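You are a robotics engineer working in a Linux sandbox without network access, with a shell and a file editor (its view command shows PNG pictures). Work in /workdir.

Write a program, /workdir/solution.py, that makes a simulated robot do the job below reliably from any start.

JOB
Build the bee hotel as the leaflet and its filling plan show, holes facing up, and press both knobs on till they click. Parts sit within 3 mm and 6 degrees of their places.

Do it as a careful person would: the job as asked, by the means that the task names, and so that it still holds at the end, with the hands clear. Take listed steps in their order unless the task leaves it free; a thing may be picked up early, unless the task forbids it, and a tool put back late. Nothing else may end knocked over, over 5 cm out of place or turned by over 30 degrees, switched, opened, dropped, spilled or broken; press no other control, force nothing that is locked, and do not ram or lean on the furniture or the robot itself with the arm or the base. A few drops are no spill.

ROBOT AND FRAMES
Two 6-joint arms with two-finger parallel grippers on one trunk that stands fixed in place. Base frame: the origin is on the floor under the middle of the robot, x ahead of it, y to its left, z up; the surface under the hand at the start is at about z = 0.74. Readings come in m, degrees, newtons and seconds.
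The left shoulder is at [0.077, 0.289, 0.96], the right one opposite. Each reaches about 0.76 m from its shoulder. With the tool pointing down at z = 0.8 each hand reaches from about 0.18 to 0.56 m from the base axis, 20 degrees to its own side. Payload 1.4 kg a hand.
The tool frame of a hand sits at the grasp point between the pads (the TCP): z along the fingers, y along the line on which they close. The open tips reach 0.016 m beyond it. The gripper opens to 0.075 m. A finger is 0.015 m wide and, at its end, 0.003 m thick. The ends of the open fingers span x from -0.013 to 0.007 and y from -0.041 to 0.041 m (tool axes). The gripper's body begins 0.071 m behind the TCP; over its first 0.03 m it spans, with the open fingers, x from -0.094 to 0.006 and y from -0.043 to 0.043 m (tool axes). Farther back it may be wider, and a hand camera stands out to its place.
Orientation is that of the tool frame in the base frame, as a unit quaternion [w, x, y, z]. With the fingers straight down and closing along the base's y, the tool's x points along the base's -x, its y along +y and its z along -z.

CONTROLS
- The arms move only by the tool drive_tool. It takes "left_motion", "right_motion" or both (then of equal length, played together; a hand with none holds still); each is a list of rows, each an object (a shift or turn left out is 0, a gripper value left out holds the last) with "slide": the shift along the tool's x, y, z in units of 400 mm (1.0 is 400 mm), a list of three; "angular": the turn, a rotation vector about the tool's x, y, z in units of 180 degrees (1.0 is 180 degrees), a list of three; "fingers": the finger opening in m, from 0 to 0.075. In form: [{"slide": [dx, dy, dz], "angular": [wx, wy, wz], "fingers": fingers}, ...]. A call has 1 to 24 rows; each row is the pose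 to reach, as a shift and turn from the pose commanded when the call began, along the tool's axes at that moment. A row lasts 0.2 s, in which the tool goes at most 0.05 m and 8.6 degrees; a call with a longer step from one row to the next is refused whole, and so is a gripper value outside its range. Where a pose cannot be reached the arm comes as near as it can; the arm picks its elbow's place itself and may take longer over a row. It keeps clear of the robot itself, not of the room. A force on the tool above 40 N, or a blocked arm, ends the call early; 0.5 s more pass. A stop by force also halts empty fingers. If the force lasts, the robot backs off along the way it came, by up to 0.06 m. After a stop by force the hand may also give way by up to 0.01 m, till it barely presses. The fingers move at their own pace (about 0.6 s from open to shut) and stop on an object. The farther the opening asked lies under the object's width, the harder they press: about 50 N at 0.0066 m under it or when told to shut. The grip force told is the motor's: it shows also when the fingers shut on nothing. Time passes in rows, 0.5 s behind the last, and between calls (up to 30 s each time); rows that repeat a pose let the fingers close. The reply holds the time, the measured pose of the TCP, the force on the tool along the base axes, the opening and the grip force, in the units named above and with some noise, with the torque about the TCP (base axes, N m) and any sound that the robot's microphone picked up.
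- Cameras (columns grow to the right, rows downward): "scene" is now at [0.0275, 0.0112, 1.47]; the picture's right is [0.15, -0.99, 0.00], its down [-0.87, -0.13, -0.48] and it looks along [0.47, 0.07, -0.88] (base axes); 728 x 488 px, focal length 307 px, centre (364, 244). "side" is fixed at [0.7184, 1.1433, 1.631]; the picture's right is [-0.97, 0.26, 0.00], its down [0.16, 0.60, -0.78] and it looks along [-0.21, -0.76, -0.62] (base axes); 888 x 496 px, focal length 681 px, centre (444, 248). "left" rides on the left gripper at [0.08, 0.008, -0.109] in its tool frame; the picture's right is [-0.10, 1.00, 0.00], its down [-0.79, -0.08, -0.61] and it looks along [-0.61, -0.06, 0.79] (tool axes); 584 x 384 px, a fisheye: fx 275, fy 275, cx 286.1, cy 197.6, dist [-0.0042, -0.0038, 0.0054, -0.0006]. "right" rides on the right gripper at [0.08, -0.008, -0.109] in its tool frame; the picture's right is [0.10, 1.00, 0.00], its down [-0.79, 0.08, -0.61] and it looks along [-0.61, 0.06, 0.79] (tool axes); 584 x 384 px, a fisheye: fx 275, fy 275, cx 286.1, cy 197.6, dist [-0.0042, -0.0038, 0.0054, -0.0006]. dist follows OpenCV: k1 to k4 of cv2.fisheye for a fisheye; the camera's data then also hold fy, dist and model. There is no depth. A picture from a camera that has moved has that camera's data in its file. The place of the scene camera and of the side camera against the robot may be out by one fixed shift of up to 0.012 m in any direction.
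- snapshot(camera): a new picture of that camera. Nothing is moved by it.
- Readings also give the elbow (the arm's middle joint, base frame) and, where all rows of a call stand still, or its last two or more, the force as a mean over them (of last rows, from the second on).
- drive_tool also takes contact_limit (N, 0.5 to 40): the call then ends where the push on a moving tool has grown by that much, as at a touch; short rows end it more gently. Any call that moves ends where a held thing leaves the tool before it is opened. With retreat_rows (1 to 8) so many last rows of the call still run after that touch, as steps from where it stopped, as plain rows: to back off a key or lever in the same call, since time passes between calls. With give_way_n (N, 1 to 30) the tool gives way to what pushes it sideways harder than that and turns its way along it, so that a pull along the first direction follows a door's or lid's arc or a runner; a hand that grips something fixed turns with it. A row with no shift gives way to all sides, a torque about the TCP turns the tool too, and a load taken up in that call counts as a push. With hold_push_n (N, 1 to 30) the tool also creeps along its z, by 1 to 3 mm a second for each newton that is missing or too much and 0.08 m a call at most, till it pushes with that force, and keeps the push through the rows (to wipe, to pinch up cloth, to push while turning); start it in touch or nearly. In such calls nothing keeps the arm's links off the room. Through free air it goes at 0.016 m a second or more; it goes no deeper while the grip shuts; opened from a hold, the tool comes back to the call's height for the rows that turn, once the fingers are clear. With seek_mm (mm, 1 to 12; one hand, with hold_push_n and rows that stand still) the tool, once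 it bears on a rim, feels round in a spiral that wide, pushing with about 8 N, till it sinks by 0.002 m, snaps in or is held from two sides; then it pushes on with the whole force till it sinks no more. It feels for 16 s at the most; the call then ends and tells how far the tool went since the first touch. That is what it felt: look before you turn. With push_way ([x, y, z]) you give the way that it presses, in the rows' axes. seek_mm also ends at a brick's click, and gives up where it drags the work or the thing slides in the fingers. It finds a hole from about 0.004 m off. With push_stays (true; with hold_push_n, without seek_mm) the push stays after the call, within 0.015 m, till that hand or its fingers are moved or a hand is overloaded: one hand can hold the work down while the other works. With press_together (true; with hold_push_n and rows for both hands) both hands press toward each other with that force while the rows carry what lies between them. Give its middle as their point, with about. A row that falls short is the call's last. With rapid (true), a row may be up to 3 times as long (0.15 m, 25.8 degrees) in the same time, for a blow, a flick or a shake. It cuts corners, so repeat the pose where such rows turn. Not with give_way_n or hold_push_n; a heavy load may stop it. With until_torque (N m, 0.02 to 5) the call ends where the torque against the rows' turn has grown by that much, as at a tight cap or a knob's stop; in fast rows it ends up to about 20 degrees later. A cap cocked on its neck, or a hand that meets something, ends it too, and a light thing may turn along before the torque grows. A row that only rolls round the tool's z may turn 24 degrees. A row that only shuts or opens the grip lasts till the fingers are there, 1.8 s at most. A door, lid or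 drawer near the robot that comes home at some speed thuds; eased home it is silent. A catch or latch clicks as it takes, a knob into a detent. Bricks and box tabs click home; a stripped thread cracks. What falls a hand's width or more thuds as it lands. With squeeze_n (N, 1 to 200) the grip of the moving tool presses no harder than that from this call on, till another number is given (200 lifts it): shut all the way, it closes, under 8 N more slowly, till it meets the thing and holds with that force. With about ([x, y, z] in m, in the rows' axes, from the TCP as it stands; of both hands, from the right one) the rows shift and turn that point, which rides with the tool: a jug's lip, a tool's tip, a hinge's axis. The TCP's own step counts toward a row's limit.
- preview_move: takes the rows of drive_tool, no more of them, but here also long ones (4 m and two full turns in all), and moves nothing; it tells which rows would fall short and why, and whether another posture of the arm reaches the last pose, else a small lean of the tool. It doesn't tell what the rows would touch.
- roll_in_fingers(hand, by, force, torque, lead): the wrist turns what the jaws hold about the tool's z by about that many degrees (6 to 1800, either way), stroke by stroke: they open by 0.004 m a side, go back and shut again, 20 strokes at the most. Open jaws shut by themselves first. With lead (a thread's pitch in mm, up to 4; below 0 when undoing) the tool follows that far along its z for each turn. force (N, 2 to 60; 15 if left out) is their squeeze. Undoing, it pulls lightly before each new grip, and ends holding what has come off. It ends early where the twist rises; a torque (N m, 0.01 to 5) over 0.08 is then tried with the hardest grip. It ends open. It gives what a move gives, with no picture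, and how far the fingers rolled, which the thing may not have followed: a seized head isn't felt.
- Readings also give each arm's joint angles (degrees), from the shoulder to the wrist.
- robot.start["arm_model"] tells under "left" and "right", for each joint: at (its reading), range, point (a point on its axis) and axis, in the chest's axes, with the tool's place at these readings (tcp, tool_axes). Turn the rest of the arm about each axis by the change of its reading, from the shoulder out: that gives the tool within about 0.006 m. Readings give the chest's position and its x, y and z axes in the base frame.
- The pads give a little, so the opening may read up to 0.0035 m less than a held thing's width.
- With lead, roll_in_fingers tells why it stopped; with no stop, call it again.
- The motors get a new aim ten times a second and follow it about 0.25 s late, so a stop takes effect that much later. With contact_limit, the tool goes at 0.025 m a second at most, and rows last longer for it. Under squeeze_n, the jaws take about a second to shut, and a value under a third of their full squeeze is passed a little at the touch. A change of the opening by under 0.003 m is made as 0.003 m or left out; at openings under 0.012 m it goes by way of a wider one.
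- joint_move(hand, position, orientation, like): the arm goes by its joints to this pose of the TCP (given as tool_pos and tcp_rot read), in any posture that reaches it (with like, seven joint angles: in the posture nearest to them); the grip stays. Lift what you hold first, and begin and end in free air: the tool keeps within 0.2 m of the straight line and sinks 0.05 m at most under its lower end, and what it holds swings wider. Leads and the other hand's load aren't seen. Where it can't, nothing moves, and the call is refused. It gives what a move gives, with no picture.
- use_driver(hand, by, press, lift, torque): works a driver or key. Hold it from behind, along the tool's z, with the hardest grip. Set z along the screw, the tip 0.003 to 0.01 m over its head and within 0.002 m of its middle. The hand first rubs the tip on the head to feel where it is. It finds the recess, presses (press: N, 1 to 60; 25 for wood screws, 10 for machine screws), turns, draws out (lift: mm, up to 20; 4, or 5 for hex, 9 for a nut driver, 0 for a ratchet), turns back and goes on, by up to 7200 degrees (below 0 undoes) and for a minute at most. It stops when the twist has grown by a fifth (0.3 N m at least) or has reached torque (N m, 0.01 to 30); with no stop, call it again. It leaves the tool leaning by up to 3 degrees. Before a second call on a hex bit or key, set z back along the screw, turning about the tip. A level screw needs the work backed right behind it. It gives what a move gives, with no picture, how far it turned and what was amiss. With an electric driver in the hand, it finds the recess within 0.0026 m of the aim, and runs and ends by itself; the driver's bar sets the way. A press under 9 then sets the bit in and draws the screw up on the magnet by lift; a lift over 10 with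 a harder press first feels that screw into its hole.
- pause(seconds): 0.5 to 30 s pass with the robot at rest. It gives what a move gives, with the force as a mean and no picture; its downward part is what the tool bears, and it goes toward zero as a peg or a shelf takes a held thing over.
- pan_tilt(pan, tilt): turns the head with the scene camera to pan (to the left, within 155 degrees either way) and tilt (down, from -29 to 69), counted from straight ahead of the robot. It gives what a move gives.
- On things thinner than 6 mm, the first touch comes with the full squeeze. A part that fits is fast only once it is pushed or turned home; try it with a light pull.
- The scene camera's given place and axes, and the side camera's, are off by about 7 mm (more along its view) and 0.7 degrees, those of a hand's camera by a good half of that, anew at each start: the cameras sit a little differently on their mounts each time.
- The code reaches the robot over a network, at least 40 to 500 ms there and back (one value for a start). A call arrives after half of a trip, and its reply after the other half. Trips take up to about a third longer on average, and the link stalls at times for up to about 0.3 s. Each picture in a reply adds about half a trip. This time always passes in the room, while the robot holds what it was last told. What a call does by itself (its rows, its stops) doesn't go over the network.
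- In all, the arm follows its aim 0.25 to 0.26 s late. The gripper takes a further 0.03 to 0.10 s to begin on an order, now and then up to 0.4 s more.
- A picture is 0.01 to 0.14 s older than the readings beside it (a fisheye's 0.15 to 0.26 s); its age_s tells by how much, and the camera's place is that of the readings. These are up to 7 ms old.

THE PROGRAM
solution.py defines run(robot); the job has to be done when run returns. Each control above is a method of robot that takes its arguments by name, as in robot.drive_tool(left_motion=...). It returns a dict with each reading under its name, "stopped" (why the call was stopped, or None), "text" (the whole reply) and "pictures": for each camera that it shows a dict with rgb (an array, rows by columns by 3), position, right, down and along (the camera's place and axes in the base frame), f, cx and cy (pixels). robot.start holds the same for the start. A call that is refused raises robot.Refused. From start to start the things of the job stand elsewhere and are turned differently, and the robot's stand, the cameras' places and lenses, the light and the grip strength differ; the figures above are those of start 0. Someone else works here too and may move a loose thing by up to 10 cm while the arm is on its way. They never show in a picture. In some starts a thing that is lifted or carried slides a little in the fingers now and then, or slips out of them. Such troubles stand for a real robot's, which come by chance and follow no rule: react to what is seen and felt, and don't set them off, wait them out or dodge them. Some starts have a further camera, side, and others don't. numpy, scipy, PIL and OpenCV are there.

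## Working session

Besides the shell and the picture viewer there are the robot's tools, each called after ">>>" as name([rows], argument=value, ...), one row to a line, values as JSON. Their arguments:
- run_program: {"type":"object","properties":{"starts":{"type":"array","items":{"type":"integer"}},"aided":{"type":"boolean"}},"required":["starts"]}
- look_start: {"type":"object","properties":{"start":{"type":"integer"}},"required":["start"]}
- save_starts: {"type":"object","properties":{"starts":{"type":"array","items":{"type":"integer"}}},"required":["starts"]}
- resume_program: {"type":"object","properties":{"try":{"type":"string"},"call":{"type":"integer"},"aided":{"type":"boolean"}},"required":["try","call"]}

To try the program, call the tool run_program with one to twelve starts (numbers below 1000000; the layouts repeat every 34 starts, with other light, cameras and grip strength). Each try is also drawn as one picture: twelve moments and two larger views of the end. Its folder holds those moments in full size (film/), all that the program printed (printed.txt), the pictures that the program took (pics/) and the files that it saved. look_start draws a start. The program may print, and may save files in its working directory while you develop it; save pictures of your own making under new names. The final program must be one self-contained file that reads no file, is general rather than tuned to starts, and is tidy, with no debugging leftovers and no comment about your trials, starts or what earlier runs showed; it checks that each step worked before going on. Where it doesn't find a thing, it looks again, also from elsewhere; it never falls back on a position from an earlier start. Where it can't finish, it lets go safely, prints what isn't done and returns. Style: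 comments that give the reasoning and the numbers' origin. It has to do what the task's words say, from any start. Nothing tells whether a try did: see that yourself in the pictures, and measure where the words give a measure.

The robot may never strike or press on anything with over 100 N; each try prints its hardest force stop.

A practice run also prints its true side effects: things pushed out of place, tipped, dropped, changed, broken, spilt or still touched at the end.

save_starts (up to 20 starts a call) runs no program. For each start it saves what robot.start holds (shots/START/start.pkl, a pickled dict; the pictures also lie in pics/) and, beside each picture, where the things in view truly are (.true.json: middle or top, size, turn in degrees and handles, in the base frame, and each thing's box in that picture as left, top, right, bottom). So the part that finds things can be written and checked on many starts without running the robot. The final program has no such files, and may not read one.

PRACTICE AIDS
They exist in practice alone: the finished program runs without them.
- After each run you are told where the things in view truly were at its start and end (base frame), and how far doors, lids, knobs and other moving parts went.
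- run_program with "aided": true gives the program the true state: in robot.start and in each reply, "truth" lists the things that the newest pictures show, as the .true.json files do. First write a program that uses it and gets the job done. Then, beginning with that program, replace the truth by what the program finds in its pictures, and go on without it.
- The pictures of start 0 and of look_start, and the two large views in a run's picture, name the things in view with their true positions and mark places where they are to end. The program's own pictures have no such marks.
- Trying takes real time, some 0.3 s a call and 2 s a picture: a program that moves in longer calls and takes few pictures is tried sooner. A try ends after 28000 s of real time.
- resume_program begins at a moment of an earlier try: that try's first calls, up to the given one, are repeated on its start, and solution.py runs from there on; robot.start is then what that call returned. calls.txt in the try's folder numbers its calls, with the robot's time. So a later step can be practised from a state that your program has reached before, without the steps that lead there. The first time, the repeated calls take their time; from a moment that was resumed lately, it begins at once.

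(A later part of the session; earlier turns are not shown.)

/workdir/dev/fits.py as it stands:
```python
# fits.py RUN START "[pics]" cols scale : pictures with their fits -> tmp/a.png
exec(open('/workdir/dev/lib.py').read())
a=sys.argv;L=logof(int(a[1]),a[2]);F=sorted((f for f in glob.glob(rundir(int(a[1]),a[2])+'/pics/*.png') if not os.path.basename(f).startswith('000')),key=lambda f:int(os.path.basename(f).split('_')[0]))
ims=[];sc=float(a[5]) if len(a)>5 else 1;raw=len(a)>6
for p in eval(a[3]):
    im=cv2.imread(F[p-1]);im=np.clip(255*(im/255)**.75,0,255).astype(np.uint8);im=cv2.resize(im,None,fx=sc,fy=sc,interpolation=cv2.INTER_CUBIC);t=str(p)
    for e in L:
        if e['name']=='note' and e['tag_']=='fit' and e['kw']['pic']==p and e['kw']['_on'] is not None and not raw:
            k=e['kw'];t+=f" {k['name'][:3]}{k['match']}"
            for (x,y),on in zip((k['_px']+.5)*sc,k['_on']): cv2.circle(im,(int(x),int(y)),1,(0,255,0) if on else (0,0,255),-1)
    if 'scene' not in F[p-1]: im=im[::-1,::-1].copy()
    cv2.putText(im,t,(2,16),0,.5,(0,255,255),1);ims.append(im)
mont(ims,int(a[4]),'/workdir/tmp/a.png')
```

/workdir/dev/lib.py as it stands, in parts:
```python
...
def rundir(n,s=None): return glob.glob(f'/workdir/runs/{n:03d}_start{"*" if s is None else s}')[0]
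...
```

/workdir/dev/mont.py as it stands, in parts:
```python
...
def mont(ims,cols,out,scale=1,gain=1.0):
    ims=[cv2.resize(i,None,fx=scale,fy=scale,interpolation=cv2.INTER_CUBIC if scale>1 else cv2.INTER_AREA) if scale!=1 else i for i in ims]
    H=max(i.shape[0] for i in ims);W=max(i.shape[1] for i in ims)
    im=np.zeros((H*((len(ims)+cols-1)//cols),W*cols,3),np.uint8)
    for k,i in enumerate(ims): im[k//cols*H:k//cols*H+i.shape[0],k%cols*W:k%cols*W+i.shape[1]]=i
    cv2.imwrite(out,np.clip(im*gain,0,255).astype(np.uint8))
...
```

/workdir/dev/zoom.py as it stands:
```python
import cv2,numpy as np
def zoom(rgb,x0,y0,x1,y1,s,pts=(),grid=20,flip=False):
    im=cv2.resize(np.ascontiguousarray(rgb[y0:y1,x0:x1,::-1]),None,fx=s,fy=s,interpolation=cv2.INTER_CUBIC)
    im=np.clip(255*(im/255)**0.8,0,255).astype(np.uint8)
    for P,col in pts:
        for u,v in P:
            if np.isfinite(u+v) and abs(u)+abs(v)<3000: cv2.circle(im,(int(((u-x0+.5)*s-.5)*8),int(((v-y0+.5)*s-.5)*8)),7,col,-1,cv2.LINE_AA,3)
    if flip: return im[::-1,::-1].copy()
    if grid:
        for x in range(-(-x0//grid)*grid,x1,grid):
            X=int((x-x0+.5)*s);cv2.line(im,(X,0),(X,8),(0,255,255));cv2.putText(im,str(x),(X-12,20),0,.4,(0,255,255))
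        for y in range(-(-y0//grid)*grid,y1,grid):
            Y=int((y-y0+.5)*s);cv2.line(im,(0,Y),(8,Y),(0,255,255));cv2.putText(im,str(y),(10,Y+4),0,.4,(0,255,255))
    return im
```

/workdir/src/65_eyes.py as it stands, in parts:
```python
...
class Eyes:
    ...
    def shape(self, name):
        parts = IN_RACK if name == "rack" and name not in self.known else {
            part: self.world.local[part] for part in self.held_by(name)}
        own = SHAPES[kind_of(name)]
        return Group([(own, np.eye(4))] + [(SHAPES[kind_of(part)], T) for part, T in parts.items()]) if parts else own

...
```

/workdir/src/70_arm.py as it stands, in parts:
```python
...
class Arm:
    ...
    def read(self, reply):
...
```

View /workdir/tmp/b.png

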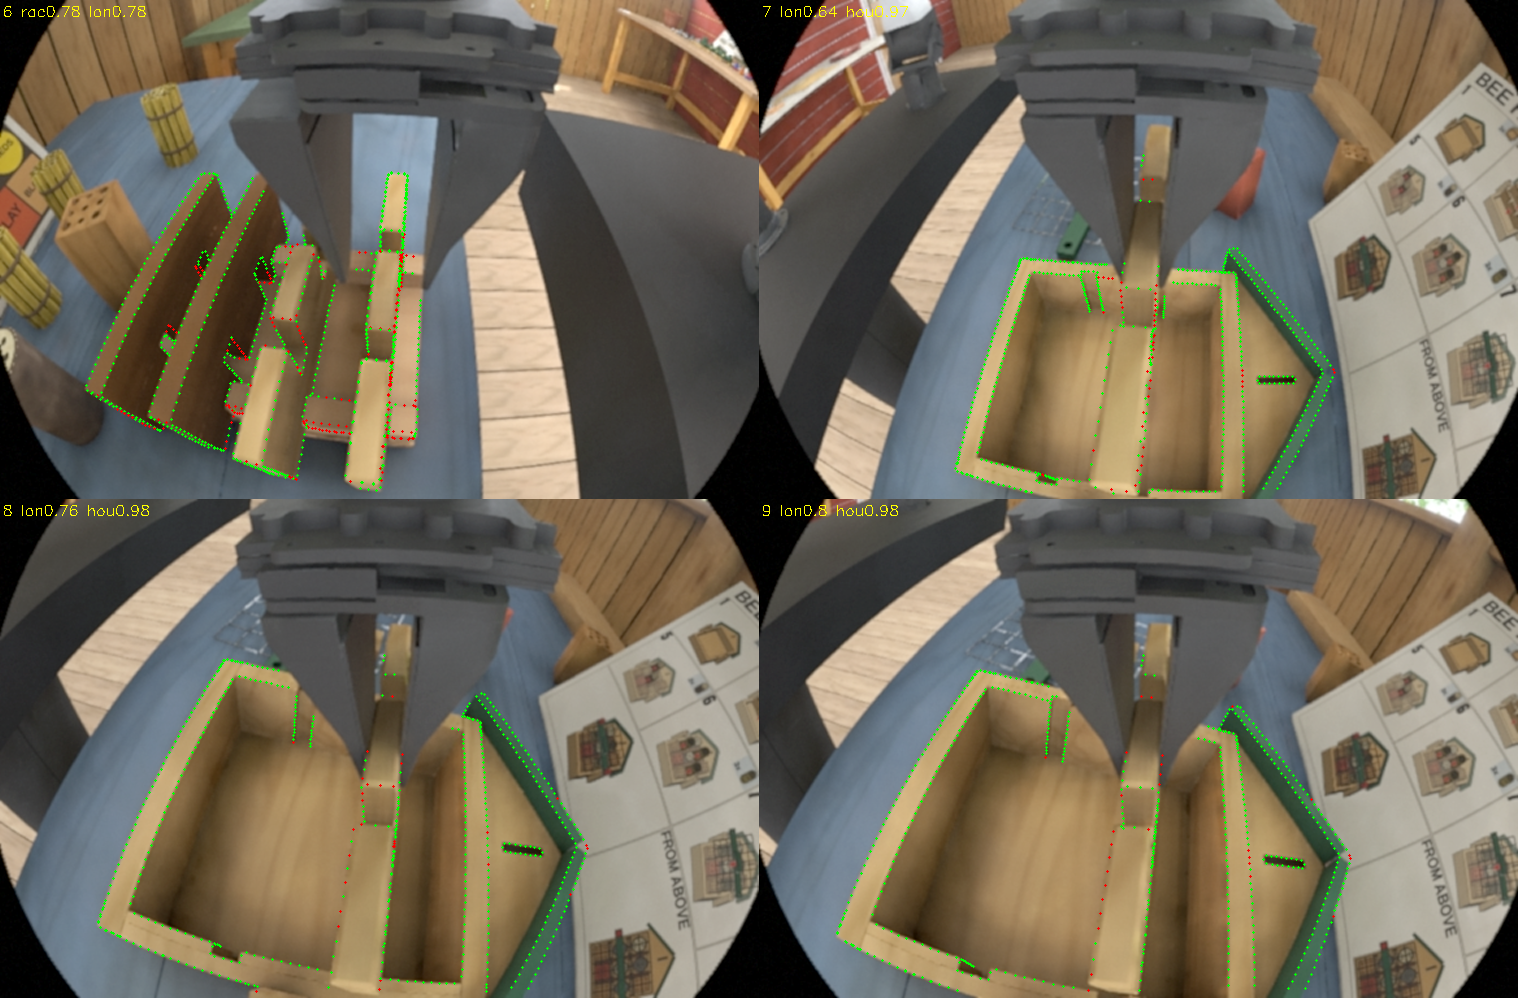

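View /workdir/tmp/a.png

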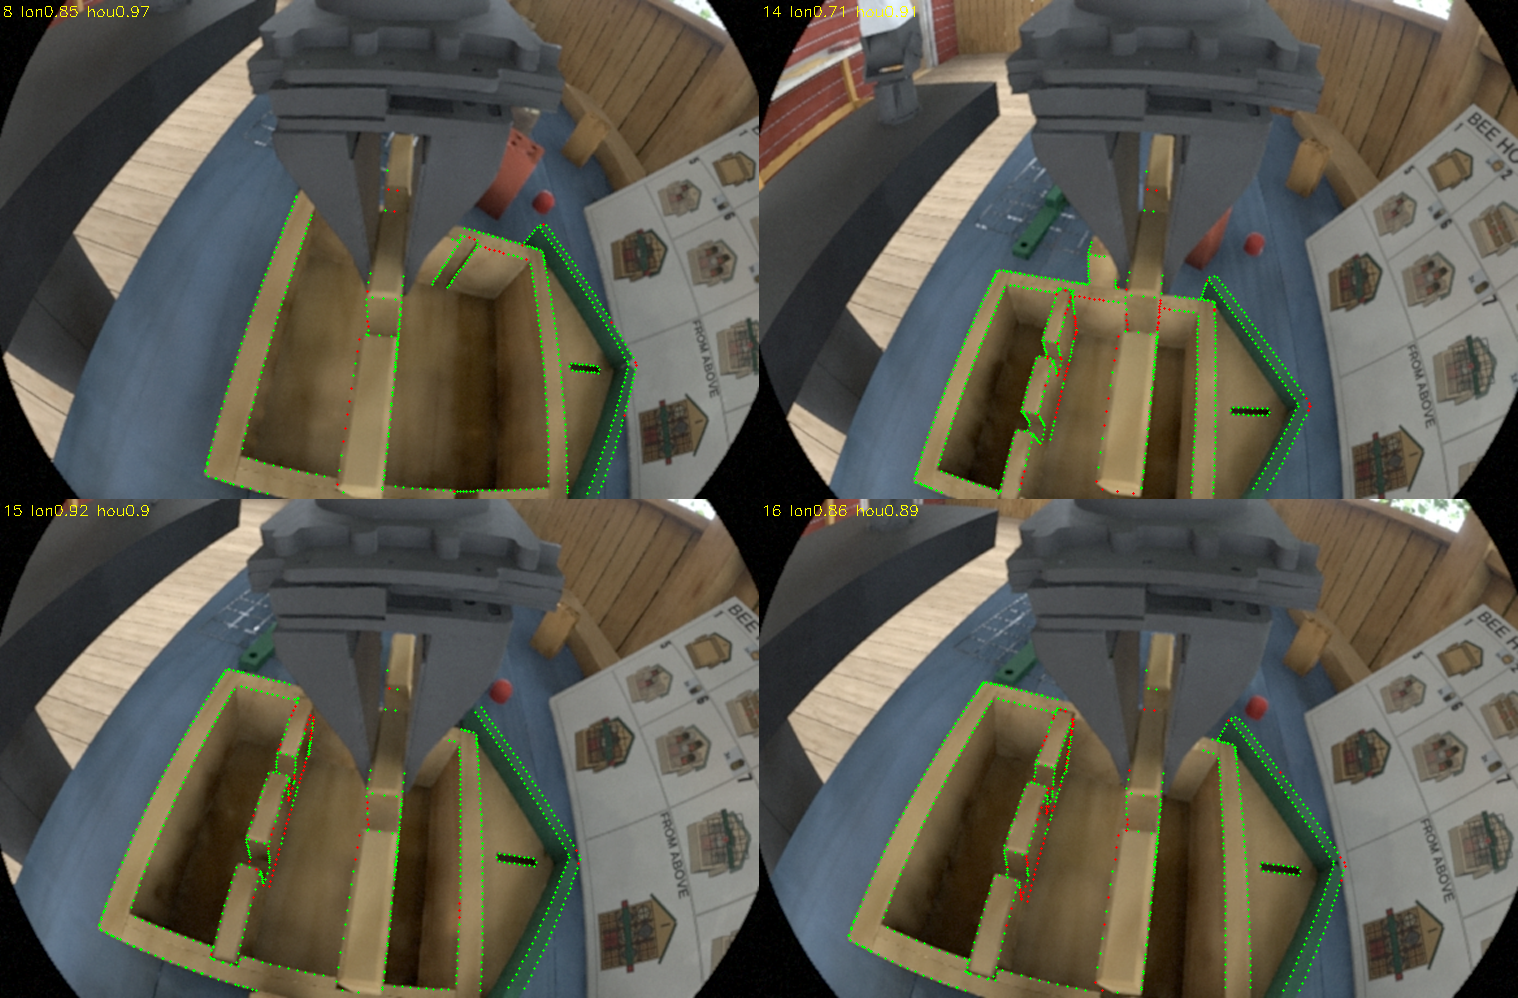

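```bash
cd /workdir && cat > dev/tr.py <<'EOF'
# tr.py RUN START from to word: true pose of things (name contains word, above the table or moved) at each call
import sys,pickle,glob,numpy as np
a=sys.argv;L=pickle.load(open(glob.glob(f'/workdir/runs/{int(a[1]):03d}_start{a[2]}')[0]+'/log.pkl','rb'));call=0;last={}
for e in L[1:]:
    if e['name']=='note': continue
    call+=1
    for t in e.get('rep',{}).get('truth') or []:
        if a[5] in t['name']:
            key=(t['name'],tuple(t['centre']),t.get('yaw'),t.get('tilt'))
            if key not in last and int(a[3])<=call<=int(a[4]): print(call,e['name'][:4],{k:v for k,v in t.items() if k not in('box','name','size','handles')} if len(a)>6 else (t['centre'],t.get('yaw'),t.get('tilt'),t.get('foot_top_z')))
            last[key]=1
EOF
python3 dev/tr.py 13 52 29 30 long x; python3 dev/tr.py 13 52 30 58 long; echo;  python3 dev/tr.py 13 46 33 76 long
```

```text
30 driv {'centre': [0.435, -0.052, 0.849], 'yaw': 90.0, 'tilt': 14, 'foot_top_z': [0.814, 0.883]}
30 driv ([0.435, -0.052, 0.849], 90.0, 14, [0.814, 0.883])
32 driv ([0.435, -0.049, 0.837], 90.0, 14, [0.806, 0.868])
33 driv ([0.437, -0.049, 0.837], 89.0, 7, [0.805, 0.868])
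34 driv ([0.44, -0.049, 0.836], 89.0, 2, [0.804, 0.868])
35 driv ([0.44, -0.046, 0.835], 90.0, 2, [0.803, 0.868])
36 driv ([0.44, -0.046, 0.836], 90.0, 2, [0.803, 0.868])
37 driv ([0.439, -0.045, 0.836], 89.0, 2, [0.803, 0.868])
38 driv ([0.44, -0.045, 0.835], 90.0, 2, [0.802, 0.868])
39 driv ([0.443, -0.041, 0.836], 90.0, 2, [0.803, 0.868])
40 driv ([0.442, -0.044, 0.835], 89.0, 2, [0.803, 0.868])
41 driv ([0.443, -0.044, 0.835], 90.0, 3, [0.801, 0.868])
42 driv ([0.441, -0.045, 0.846], 90.0, 2, [0.813, 0.879])
43 driv ([0.435, -0.046, 0.845], 90.0, 15, [0.81, 0.88])
45 driv ([0.436, -0.046, 0.835], 90.0, 14, [0.802, 0.869])
46 driv ([0.439, -0.045, 0.836], 90.0, 7, [0.802, 0.869])
47 driv ([0.442, -0.044, 0.835], 90.0, 3, [0.802, 0.868])
48 driv ([0.443, -0.043, 0.835], 91.0, 3, [0.801, 0.869])
49 driv ([0.442, -0.043, 0.835], 90.0, 3, [0.802, 0.868])
50 driv ([0.44, -0.043, 0.835], 89.0, 3, [0.802, 0.869])
52 driv ([0.442, -0.043, 0.837], 90.0, 2, [0.805, 0.868])
53 driv ([0.441, -0.045, 0.836], 89.0, 2, [0.803, 0.868])
54 driv ([0.441, -0.045, 0.835], 89.0, 2, [0.803, 0.868])
55 driv ([0.44, -0.045, 0.846], 90.0, 2, [0.813, 0.878])
56 driv ([0.472, -0.026, 0.838], 90.0, 9, [0.798, 0.879])
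58 driv ([0.462, -0.037, 0.832], 90.0, 10, [0.793, 0.87])

33 driv ([0.377, 0.001, 0.837], 90.0, 12, [0.806, 0.868])
34 driv ([0.38, 0.001, 0.837], 90.0, 5, [0.806, 0.868])
35 driv ([0.382, 0.001, 0.837], 89.0, 1, [0.806, 0.868])
36 driv ([0.382, -0.001, 0.827], 90.0, 1, [0.797, 0.857])
37 driv ([0.381, 0.001, 0.827], 90.0, 0, [0.797, 0.858])
38 driv ([0.381, 0.001, 0.804], 90.0, 0, [0.773, 0.835])
39 driv ([0.38, 0.0, 0.779], 90.0, 0, [0.749, 0.81])
41 driv ([0.381, 0.0, 0.778], 90.0, 0, [0.748, 0.808])
42 driv ([0.38, 0.0, 0.778], 90.0, 0, [0.748, 0.808])
53 driv ([0.232, -0.237, 0.776], -86.0, 1, [0.746, 0.806])
54 driv ([0.229, -0.236, 0.919], -86.0, 1, [0.888, 0.949])
55 driv ([0.446, 0.01, 0.916], -90.0, 5, [0.88, 0.952])
57 driv ([0.436, 0.0, 0.85], -90.0, 14, [0.818, 0.883])
59 driv ([0.434, 0.001, 0.836], -90.0, 13, [0.805, 0.868])
60 driv ([0.438, 0.001, 0.836], -91.0, 6, [0.804, 0.868])
61 driv ([0.44, 0.001, 0.836], -91.0, 2, [0.803, 0.868])
62 driv ([0.439, 0.002, 0.835], -90.0, 2, [0.803, 0.868])
63 driv ([0.44, 0.003, 0.836], -90.0, 2, [0.803, 0.868])
64 driv ([0.439, 0.008, 0.835], -91.0, 3, [0.801, 0.869])
65 driv ([0.44, 0.005, 0.835], -90.0, 2, [0.802, 0.868])
66 driv ([0.442, 0.006, 0.836], -90.0, 1, [0.804, 0.868])
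67 driv ([0.44, 0.004, 0.835], -91.0, 2, [0.802, 0.868])
69 driv ([0.437, 0.004, 0.847], -90.0, 2, [0.815, 0.88])
70 driv ([0.435, 0.003, 0.849], -90.0, 14, [0.814, 0.884])
72 driv ([0.434, 0.004, 0.835], -90.0, 13, [0.801, 0.869])
73 driv ([0.438, 0.004, 0.834], -90.0, 6, [0.8, 0.869])
74 driv ([0.44, 0.004, 0.834], -90.0, 3, [0.8, 0.868])
75 driv ([0.441, 0.004, 0.835], -90.0, 2, [0.801, 0.868])
76 driv ([0.441, 0.006, 0.835], -90.0, 3, [0.801, 0.868])
```

```bash
cd /workdir && cat > dev/crop.py <<'EOF'
# crop.py "[(run,start,pic,x0,y0,x1,y1),...]" cols size : crops (coordinates as in the upright picture at scale 1) -> tmp/a.png
exec(open('/workdir/dev/lib.py').read())
ims=[];size=int(sys.argv[3])
for n,s,p,x0,y0,x1,y1 in eval(sys.argv[1]):
    F=sorted((f for f in glob.glob(rundir(n,s)+'/pics/*.png') if not os.path.basename(f).startswith('000')),key=lambda f:int(os.path.basename(f).split('_')[0]))
    im=cv2.imread(F[p-1]);im=im if 'scene' in F[p-1] else im[::-1,::-1];im=im[y0:y1,x0:x1].astype(np.float32)
    im=np.clip(255*(im/np.percentile(im,99.5))**.8,0,255).astype(np.uint8);k=size/max(im.shape[:2]);ims.append(cv2.resize(im,None,fx=k,fy=k,interpolation=cv2.INTER_CUBIC))
mont(ims,int(sys.argv[2]),'/workdir/tmp/a.png')
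EOF
python3 dev/fits.py 13 46 "[7,9,10,12]" 2 1.2 raw
```

```text
(no output)
```

View /workdir/tmp/a.png

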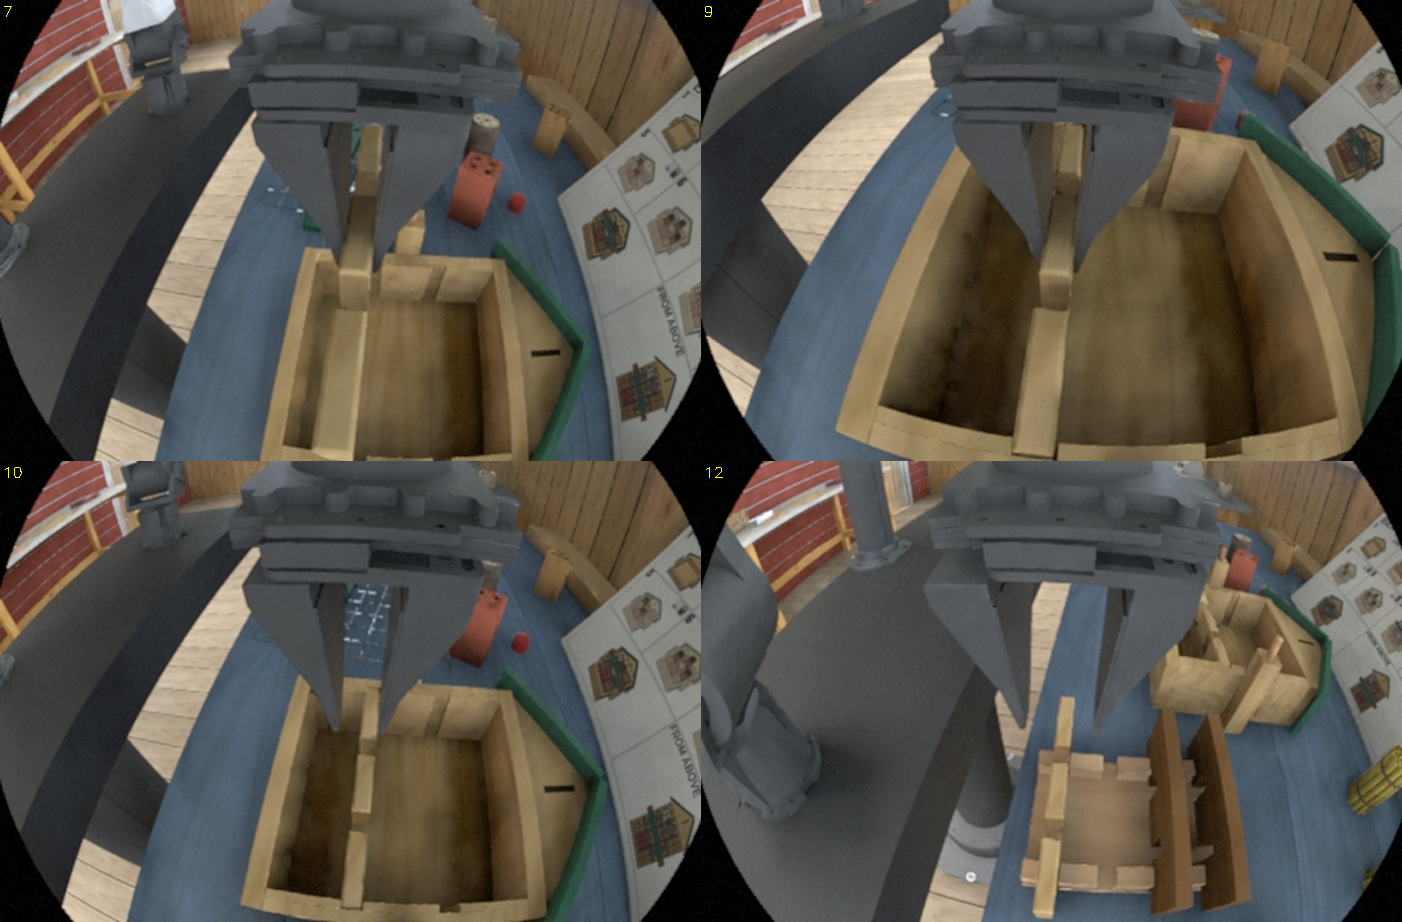

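```bash
cd /workdir && python3 dev/show.py 13 50 105 135 | cut -c1-100; python3 dev/tr.py 13 50 112 128 short; echo; python3 dev/show.py 13 49 195 232 | cut -c1-110; python3 dev/tr.py 13 49 208 228 drilled; echo; python3 dev/show.py 13 53 205 236 | cut -c1-110;
```

```text
105 grip short 1 width=11.4 [-0.6 0.3 2.0 -0.3 -0.2 0.0]
109 p28r short1:0.86* house:0.90
111 p29r short1:0.76 house:0.83
111 at short 1 [2.2 -0.2 66.8 -0.1 -2.4 0.1] force=[-8.6 -8.2 -1.0]
113 at short 1 [3.5 1.0 62.3 0.3 -1.6 -0.1] force=[0.9 2.9 9.3]
113 wiggle n=1
115 at short 1 [5.0 2.9 64.6 0.4 -1.5 0.1] force=[6.0 5.7 1.9]
115 wiggle n=2
117 at short 1 [3.3 3.6 64.6 0.9 -1.0 0.1] force=[-2.1 -3.5 -1.6]
117 wiggle n=3
123 p30r short1:0.79 house:0.86
123 at short 1 [3.8 0.9 69.9 0.3 -3.0 -0.1] force=[16.1 12.3 0.3]
125 at short 1 [-0.6 -0.7 37.0 -0.2 0.2 0.1] force=[-3.6 -1.2 1.0]
126 at short 1 [-0.9 -0.4 10.4 -0.2 0.4 0.1] force=[-0.8 0.8 0.6]
127 at short 1 [-1.0 -0.4 3.1 -0.2 0.4 0.1] force=[3.7 3.3 6.5]
127 wiggle n=1
129 at short 1 [-0.7 1.0 4.2 0.5 0.2 0.1] force=[-4.3 -4.7 -1.5]
129 wiggle n=2
131 at short 1 [-2.5 1.8 4.1 0.4 0.3 0.2] force=[5.3 2.8 0.3]
131 wiggle n=3
112 driv ([0.463, 0.03, 0.836], 180.0, 1, [0.805, 0.868])
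113 driv ([0.464, 0.03, 0.836], 180.0, 1, [0.804, 0.868])
114 driv ([0.466, 0.031, 0.836], 180.0, 1, [0.804, 0.868])
116 driv ([0.466, 0.033, 0.838], 178.0, 1, [0.807, 0.87])
117 driv ([0.466, 0.03, 0.837], 180.0, 1, [0.805, 0.868])
118 driv ([0.461, 0.026, 0.827], 180.0, 2, [0.795, 0.859])
119 driv ([0.46, 0.026, 0.828], 179.0, 1, [0.797, 0.859])
120 driv ([0.461, 0.03, 0.828], 180.0, 1, [0.798, 0.858])
121 driv ([0.46, 0.03, 0.839], 180.0, 1, [0.809, 0.87])
122 driv ([0.463, 0.03, 0.843], 180.0, 3, [0.809, 0.877])
124 driv ([0.461, 0.029, 0.814], 180.0, 1, [0.784, 0.844])
125 driv ([0.461, 0.029, 0.812], 180.0, 1, [0.781, 0.842])
126 driv ([0.461, 0.029, 0.785], 180.0, 1, [0.755, 0.815])
127 driv ([0.461, 0.029, 0.778], 180.0, 1, [0.748, 0.808])
128 driv ([0.461, 0.03, 0.778], 180.0, 0, [0.748, 0.809])

197 choose block 1 hand=0 pitch=40.0 take=13.2 leave=13.2
200 p59l block1:0.88
202 p60l block1:0.80
204 grip block 1 width=43.3 [3.4 0.5 2.5 -0.2 0.5 0.3]
208 p61l block1:0.79* house:0.86
210 p62l block1:0.86* house:0.80
210 at block 1 [-5.8 -8.6 68.9 -5.8 7.3 0.6] force=[0.3 0.2 1.3]
213 at block 1 [1.2 0.9 58.4 -1.8 0.3 0.2] force=[6.8 0.7 4.3]
213 wiggle n=1
215 at block 1 [-0.0 -4.0 60.2 -1.1 -0.2 -0.4] force=[6.7 -2.5 0.4]
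215 wiggle n=2
217 at block 1 [1.0 -2.7 60.7 -0.9 0.2 -0.4] force=[8.6 -5.2 -2.0]
217 wiggle n=3
223 p63l block1:0.76 house:0.80
223 at block 1 [1.0 5.6 69.8 7.5 -6.5 0.3] force=[0.5 0.6 -3.7]
225 at block 1 [-0.4 -6.9 57.2 -2.0 -0.0 -0.5] force=[-4.7 3.8 5.0]
225 wiggle n=1
227 at block 1 [0.7 -3.7 59.1 -1.0 -0.3 -0.2] force=[13.1 -6.0 0.3]
227 wiggle n=2
229 at block 1 [1.3 -3.4 58.8 -1.0 -0.2 -0.1] force=[13.2 -6.4 -0.7]
229 wiggle n=3
209 driv ([0.467, -0.112, 0.855], -87.0, 21, [0.805, 0.905])
211 driv ([0.473, -0.1, 0.844], -88.0, 21, [0.794, 0.893])
212 driv ([0.47, -0.104, 0.845], -89.0, 16, [0.798, 0.892])
213 driv ([0.469, -0.104, 0.845], -90.0, 16, [0.798, 0.892])
214 driv ([0.468, -0.108, 0.846], -90.0, 15, [0.799, 0.893])
215 driv ([0.469, -0.109, 0.846], -90.0, 15, [0.799, 0.893])
216 driv ([0.469, -0.105, 0.845], -91.0, 15, [0.798, 0.892])
218 driv ([0.47, -0.11, 0.847], -90.0, 15, [0.8, 0.894])
219 driv ([0.469, -0.109, 0.846], -91.0, 15, [0.799, 0.893])
221 driv ([0.468, -0.106, 0.854], -90.0, 14, [0.807, 0.9])
222 driv ([0.464, -0.106, 0.856], -91.0, 9, [0.809, 0.903])
224 driv ([0.466, -0.115, 0.85], -91.0, 12, [0.802, 0.897])
225 driv ([0.469, -0.111, 0.847], -90.0, 16, [0.8, 0.893])
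226 driv ([0.468, -0.109, 0.846], -90.0, 15, [0.8, 0.893])
227 driv ([0.469, -0.11, 0.846], -90.0, 15, [0.8, 0.893])
228 driv ([0.468, -0.106, 0.845], -91.0, 15, [0.798, 0.892])

205 grip block 1 width=43.5 [4.4 -1.1 2.9 0.2 0.8 -0.1]
208 p57l block1:0.81* house:0.80
210 p58l block1:0.73 house:0.81
210 at block 1 [3.7 5.4 71.9 7.5 -6.5 0.5] force=[1.2 0.6 1.1]
213 at block 1 [1.4 -2.2 58.2 0.2 -1.9 0.2] force=[-2.6 -1.6 2.5]
213 wiggle n=1
215 at block 1 [1.6 -2.9 60.0 -0.2 -1.1 -0.3] force=[3.6 -6.5 1.1]
215 wiggle n=2
217 at block 1 [3.5 -1.6 59.9 -0.4 -1.2 0.2] force=[-0.3 0.8 -2.1]
217 wiggle n=3
223 p59l block1:0.63 house:0.81
223 at block 1 [-3.4 3.4 70.6 7.2 7.3 -0.4] force=[-1.0 2.3 -1.3]
225 at block 1 [-3.8 -0.5 44.8 0.2 0.7 -0.0] force=[2.3 -7.2 0.4]
225 wiggle n=1
227 at block 1 [-2.8 -0.8 43.6 -0.2 0.3 0.0] force=[0.1 -1.8 -0.3]
227 wiggle n=2
229 at block 1 [-1.6 -0.9 42.4 -0.3 -0.3 0.1] force=[0.9 -3.2 -0.7]
229 wiggle n=3
235 p60l block1:0.82* house:0.73
235 at block 1 [2.1 -2.2 72.7 -6.2 -6.6 -0.7] force=[2.9 -6.0 -1.3]
```

```bash
cd /workdir && python3 dev/tr.py 13 49 203 210 drilled; python3 dev/tr.py 13 53 204 230 drilled; python3 dev/fits.py 13 49 "[61,62]" 2 1.25; cp tmp/a.png tmp/b.png; python3 dev/fits.py 13 53 "[57,59]" 2 1.25; python3 -c "
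import cv2,numpy as np
cv2.imwrite('/workdir/tmp/a.png',np.vstack([cv2.imread('/workdir/tmp/b.png'),cv2.imread('/workdir/tmp/a.png')]))"
```

```text
204 driv ([0.624, 0.378, 0.783], 50.0, 0, [0.74, 0.825])
205 driv ([0.615, 0.379, 0.936], 50.0, 1, [0.893, 0.979])
206 driv ([0.498, -0.031, 0.916], -69.0, 5, [0.871, 0.961])
207 driv ([0.454, -0.1, 0.921], -90.0, 1, [0.877, 0.964])
209 driv ([0.467, -0.112, 0.855], -87.0, 21, [0.805, 0.905])
205 driv ([0.688, 0.295, 0.783], -4.0, 0, [0.74, 0.825])
206 driv ([0.658, 0.292, 0.93], -4.0, 1, [0.887, 0.973])
207 driv ([0.402, -0.107, 0.928], 0.0, 1, [0.885, 0.971])
209 driv ([0.402, -0.107, 0.858], -1.0, 19, [0.809, 0.908])
211 driv ([0.517, -0.107, 0.79], -180.0, 0, [0.748, 0.833])
211 driv ([0.399, -0.112, 0.845], -1.0, 18, [0.796, 0.894])
212 driv ([0.402, -0.109, 0.846], 0.0, 13, [0.799, 0.892])
214 driv ([0.405, -0.108, 0.847], 1.0, 12, [0.8, 0.893])
215 driv ([0.405, -0.108, 0.847], 0.0, 12, [0.801, 0.893])
216 driv ([0.406, -0.106, 0.847], -1.0, 12, [0.801, 0.894])
217 driv ([0.405, -0.109, 0.847], 0.0, 12, [0.801, 0.893])
218 driv ([0.407, -0.109, 0.847], 0.0, 11, [0.801, 0.893])
219 driv ([0.404, -0.109, 0.847], 0.0, 12, [0.801, 0.893])
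221 driv ([0.403, -0.106, 0.854], 0.0, 11, [0.808, 0.901])
222 driv ([0.403, -0.109, 0.857], -1.0, 8, [0.811, 0.903])
224 driv ([0.4, -0.112, 0.845], -2.0, 8, [0.799, 0.892])
225 driv ([0.397, -0.109, 0.832], 0.0, 10, [0.786, 0.878])
226 driv ([0.397, -0.109, 0.831], 0.0, 10, [0.785, 0.877])
228 driv ([0.398, -0.108, 0.83], 0.0, 9, [0.784, 0.876])
229 driv ([0.398, -0.109, 0.83], 0.0, 9, [0.784, 0.875])
230 driv ([0.399, -0.109, 0.828], 0.0, 8, [0.783, 0.873])
```

View /workdir/tmp/a.png

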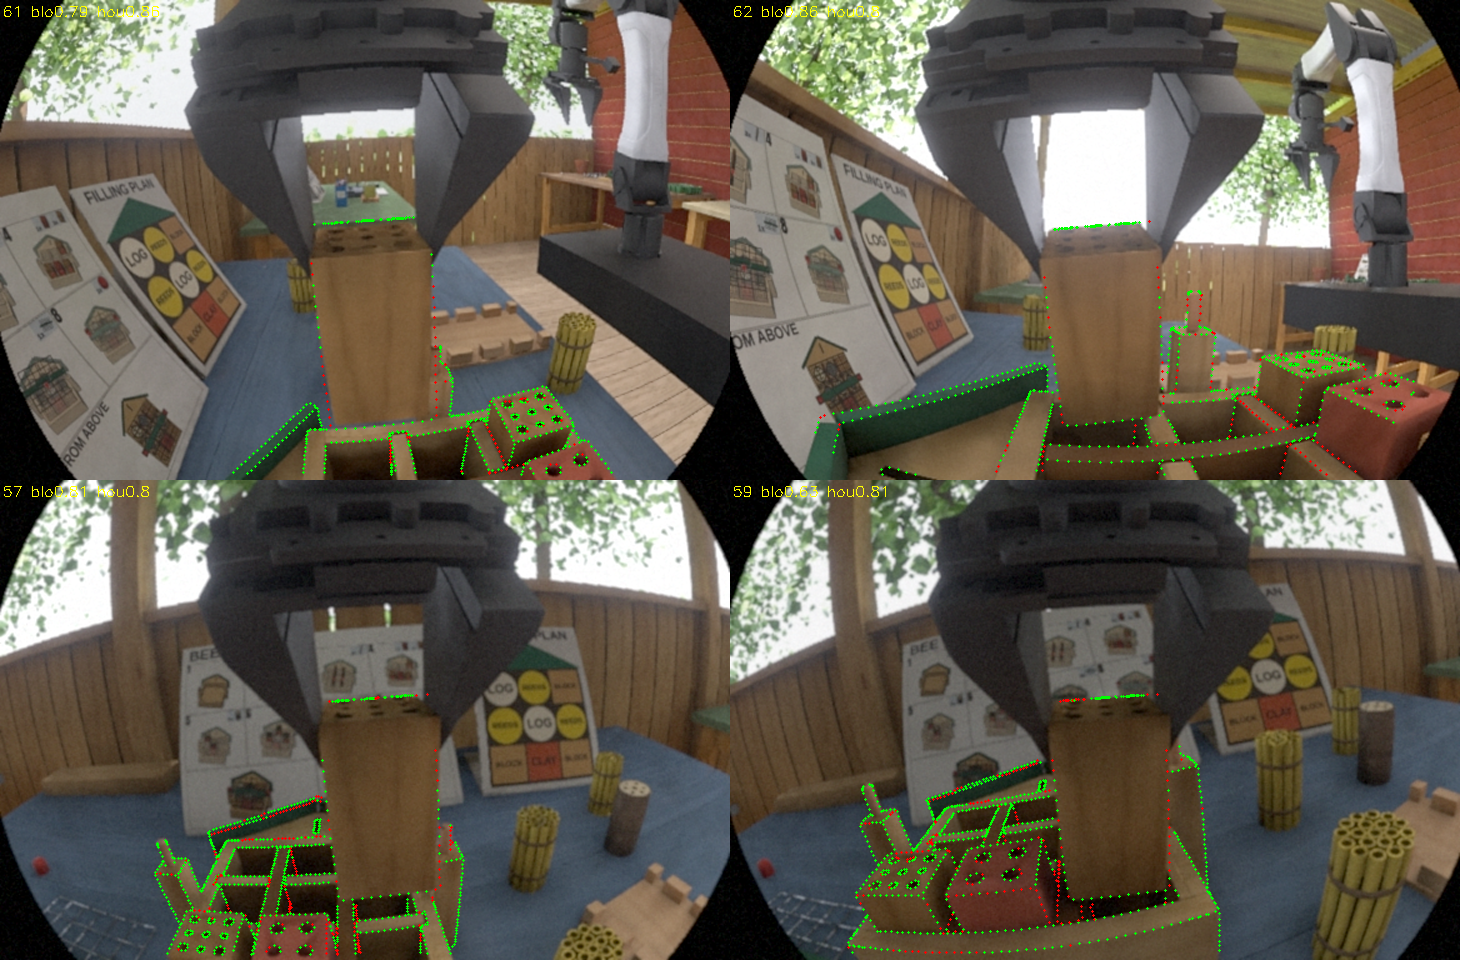

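```bash
cd /workdir && for s in 47 48 55; do echo == $s; python3 dev/show.py 13 $s | grep -E -B2 -A1 "SHORT|HEARD|REFUSED" | grep -v "^--" | cut -c1-330 | head -24; done
```

```text
== 47
46 p12l rack:0.81 long1:0.86
48 p13l rack:0.80 long1:0.89 reeds1:0.91
49 SHORT stopped=None time: 164.6
left_tool_pos: [0.1946, -0.1917, 0.8373]
60 p17l rack:0.83 long1:0.86
62 p18l rack:0.73 long1:0.86
63 SHORT stopped=None time: 205.0
left_tool_pos: [0.1969, -0.1746, 0.8244]
74 p22l rack:0.82 long1:0.89
76 p23l rack:0.80 long1:0.88
77 SHORT stopped=None time: 245.3
left_tool_pos: [0.1933, -0.1912, 0.8367]
88 p27l rack:0.80 long1:0.92
90 p28l rack:0.77 long1:0.88
91 SHORT stopped=None time: 286.0
left_tool_pos: [0.1935, -0.1924, 0.8362]
399 at knob 1 [0.1 1.7 2.3 0.4 -0.0 0.2] force=[-1.1 0.5 9.1]
400 at knob 1 [0.0 1.7 1.8 0.3 -0.1 0.3] force=[1.0 -1.8 13.2]
401 HEARD snap
401 at knob 1 [-0.4 1.6 0.7 0.2 0.2 0.4] force=[-1.4 -1.1 15.0]
426 at knob 2 [0.0 -0.7 -0.9 0.1 -0.0 0.1] force=[1.6 -1.6 10.5]
427 at knob 2 [-0.6 -0.7 -1.5 0.0 0.1 0.2] force=[-0.2 1.2 13.6]
428 HEARD snap
428 at knob 2 [-0.8 -0.3 -3.4 0.3 0.3 0.1] force=[-1.9 3.6 16.3]
== 48
23 p6r rack:0.73 long2:0.82
25 grip long 2 width=11.3 [0.9 -0.6 0.2 -0.1 0.2 0.1]
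26 SHORT stopped=stopped in row 7 (right hand): the held thing left the tool; the commanded pose is now the measured one time: 79.3
left_tool_pos: [0.0168, 0.528, 1.0575]
184 p65r block3:0.95 block2:1.00
186 grip block 3 width=43.4 [1.9 -0.1 1.5 -0.1 0.4 0.0]
187 SHORT stopped=stopped in row 10 (right hand): the held thing left the tool; the commanded pose is now the measured one time: 503.5
left_tool_pos: [0.0184, 0.5323, 1.0583]
== 55
395 at knob 2 [0.0 -0.3 -1.5 0.1 0.0 -0.0] force=[0.3 -0.7 9.5]
396 at knob 2 [-0.2 -0.1 -2.3 0.1 0.0 -0.0] force=[-0.3 1.2 12.7]
397 HEARD snap
397 at knob 2 [-0.3 0.0 -4.0 0.1 0.0 0.0] force=[-0.1 0.1 18.6]
424 at knob 1 [-1.2 -0.8 -1.4 0.0 -0.1 0.1] force=[0.0 0.6 3.9]
425 at knob 1 [-1.9 0.7 -3.4 0.6 0.1 0.3] force=[0.8 -0.5 8.4]
426 HEARD snap
426 SHORT stopped=stopped in row 5 (left hand): the arm was blocked; the commanded pose is now the measured one time: 1228.8
left_tool_pos: [0.4037, -0.2076, 0.8841]
```

```bash
cd /workdir && python3 - <<'EOF'
import pickle
def calls(n,s): return [e for e in pickle.load(open(f'/workdir/runs/{n:03d}_start{s}/log.pkl','rb')) if e['name']!='note']
L=calls(13,47)
for c in (49,63,77):
    r=L[c]['rep'];print(c,len(L[c]['kw']['left_motion']),[l[:400] for l in r['text'].split('\n') if 'reach' in l],r['left_joint angles'],r['left_elbow'],r['left_tcp_rot'])
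L=calls(13,48)
for c in (25,26,27,186,187,188):
    r=L[c]['rep'];print(c,L[c]['name'],r['right_tool_pos'],r['right_width'],r['right_grip_force'],r.get('heard'))
L=calls(13,55)
for c in (425,426,427):
    r=L[c]['rep'];print(c,L[c]['name'],r['left_tool_pos'],r['left_width'],r['left_wrist_force'],r.get('heard'))
EOF
python3 dev/show.py 13 47 | grep choose | head -6; python3 dev/tr.py 13 48 24 40 long;  python3 dev/tr.py 13 48 185 200 drilled; python3 dev/show.py 13 48 26 135 | grep -v " at " | cut -c1-100 | head -50
```

```text
49 12 ["left hand out of reach, approached as far as the arm can: row 1 (row 1: the arm would meet the robot's body; short by 0.005 m and 1.0 degrees)"] [73.9, 46.3, 0.0, 73.0, 38.3, 80.8, -26.7] [0.118, 0.098, 1.1431] [0.147, 0.762, 0.612, -0.15]
63 13 ["left hand out of reach, approached as far as the arm can: row 1 (row 1: the arm would meet the robot's body; short by 0.006 m and 1.0 degrees)"] [68.7, 32.9, 0.0, 110.1, -6.5, 68.1, -24.8] [0.119, 0.1481, 1.182] [0.272, 0.713, 0.573, -0.3]
77 12 ["left hand out of reach, approached as far as the arm can: row 1 (row 1: the arm would meet the robot's body; short by 0.006 m and 1.0 degrees)"] [74.0, 45.9, 0.0, 73.7, 37.8, 80.8, -26.6] [0.1178, 0.0978, 1.144] [0.148, 0.762, 0.612, -0.15]
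25 drive_tool [0.3334, -0.4119, 0.7999] 0.0113 49.9 None
26 drive_tool [0.334, -0.4113, 0.8713] 0.0 37.7 None
27 joint_move [0.3341, -0.4112, 0.8714] 0.0 37.3 None
186 drive_tool [0.4034, -0.5317, 0.8193] 0.0434 50.1 None
187 drive_tool [0.4029, -0.5324, 0.9286] 0.0 38.4 None
188 joint_move [0.4029, -0.5323, 0.9287] 0.0 38.2 None
425 drive_tool [0.402, -0.2058, 0.8816] 0.0229 [0.8, -0.5, 8.4] None
426 drive_tool [0.4037, -0.2076, 0.8841] 0.0229 [-1.0, 3.0, 0.4] snap
427 joint_move [0.4037, -0.2077, 0.8846] 0.0229 [0.7, -1.8, 0.8] None
19 choose long 2 hand=1 pitch=5.0 take=13.7 leave=13.7
43 choose long 1 hand=0 pitch=24.0 take=-4.0 leave=1.0
57 choose long 1 hand=0 pitch=48.0 take=-2.1 leave=-3.8
71 choose long 1 hand=0 pitch=24.0 take=-4.0 leave=1.0
85 choose long 1 hand=0 pitch=24.0 take=-4.0 leave=1.0
99 choose short 2 hand=1 pitch=5.0 take=13.7 leave=13.1
25 driv ([0.336, -0.422, 0.776], -78.0, 1, [0.746, 0.806])
26 driv ([0.336, -0.421, 0.776], -78.0, 0, [0.746, 0.806])
39 driv ([0.293, -0.431, 0.776], -79.0, 0, [0.746, 0.806])
40 driv ([0.292, -0.433, 0.918], -79.0, 0, [0.887, 0.948])
187 driv ([0.4, -0.523, 0.782], 134.0, 0, [0.74, 0.825])
26 SHORT stopped=stopped in row 7 (right hand): the held thing left the tool; the commanded pose is 
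left_tool_pos: [0.0168, 0.528, 1.0575]
left_tcp_rot: [-0.078, 0.76, -0.637, -0.102]
left_wrist_force: [0.0, -0.6, 0.0]
left_torque: [0.0, 0.02, -0.01]
left_width: 0.0751
left_grip_force: 0.
27 SETBACK the right arm's move was cut short
33 p9s long2:0.49
33 choose long 1 hand=1 pitch=5.0 take=13.7 leave=13.7
35 p10r rack:0.75 long1:0.84
37 p11r rack:0.73 long1:0.87
39 grip long 1 width=11.3 [-0.9 -1.1 -0.3 0.3 -0.1 0.1]
43 p12r long1:0.86 house:0.98
45 p13r long1:0.79 house:0.98
48 wiggle n=1
50 wiggle n=2
52 wiggle n=3
58 p14r long1:0.84* house:0.98
64 p15r long1:0.79 house:0.95
67 p16r house:0.89 long1:0.93
67 placed long 1 [-0.5 0.3 -0.5 0.6 -0.3 -0.4]
70 p17s long2:0.70
70 choose long 2 hand=1 pitch=5.0 take=13.7 leave=7.4
72 p18r long2:0.46*
72 SETBACK long 2 is not where it was
78 choose long 2 hand=1 pitch=5.0 take=13.7 leave=7.4
80 p22r long2:0.42*
80 SETBACK long 2 is not where it was
86 choose long 2 hand=1 pitch=5.0 take=13.7 leave=7.4
88 p26r long2:0.38*
88 SETBACK long 2 is not where it was
94 choose short 2 hand=1 pitch=5.0 take=13.7 leave=13.4
97 p30r rack:0.66 short2:1.00 long2:0.09
99 p31r rack:0.62 short2:0.99 long2:0.15 block2:0.00
101 grip short 2 width=11.3 [-0.3 -0.4 0.7 0.1 0.1 0.2]
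104 p32r short2:0.74 house:0.91
106 p33r short2:0.80 house:0.89
111 p34r short2:0.91 house:0.83
114 p35r house:0.80 short2:0.98
114 placed short 2 [-0.0 -0.1 -0.0 1.1 0.1 -0.1]
117 choose short 1 hand=1 pitch=15.0 take=14.0 leave=10.8
119 p37r rack:0.70 short1:0.85 long2:0.12
121 p38r rack:0.55
121 SETBACK short 1 is not where it was
127 choose short 1 hand=1 pitch=15.0 take=14.0 leave=10.8
129 p42r rack:0.60 short1:0.77 long2:0.11
131 p43r rack:0.54
131 SETBACK short 1 is not where it was
```

```bash
cd /workdir && python3 dev/fits.py 13 48 "[6,7,8,9,11,66]" 2 1.1
```

```text
(no output)
```

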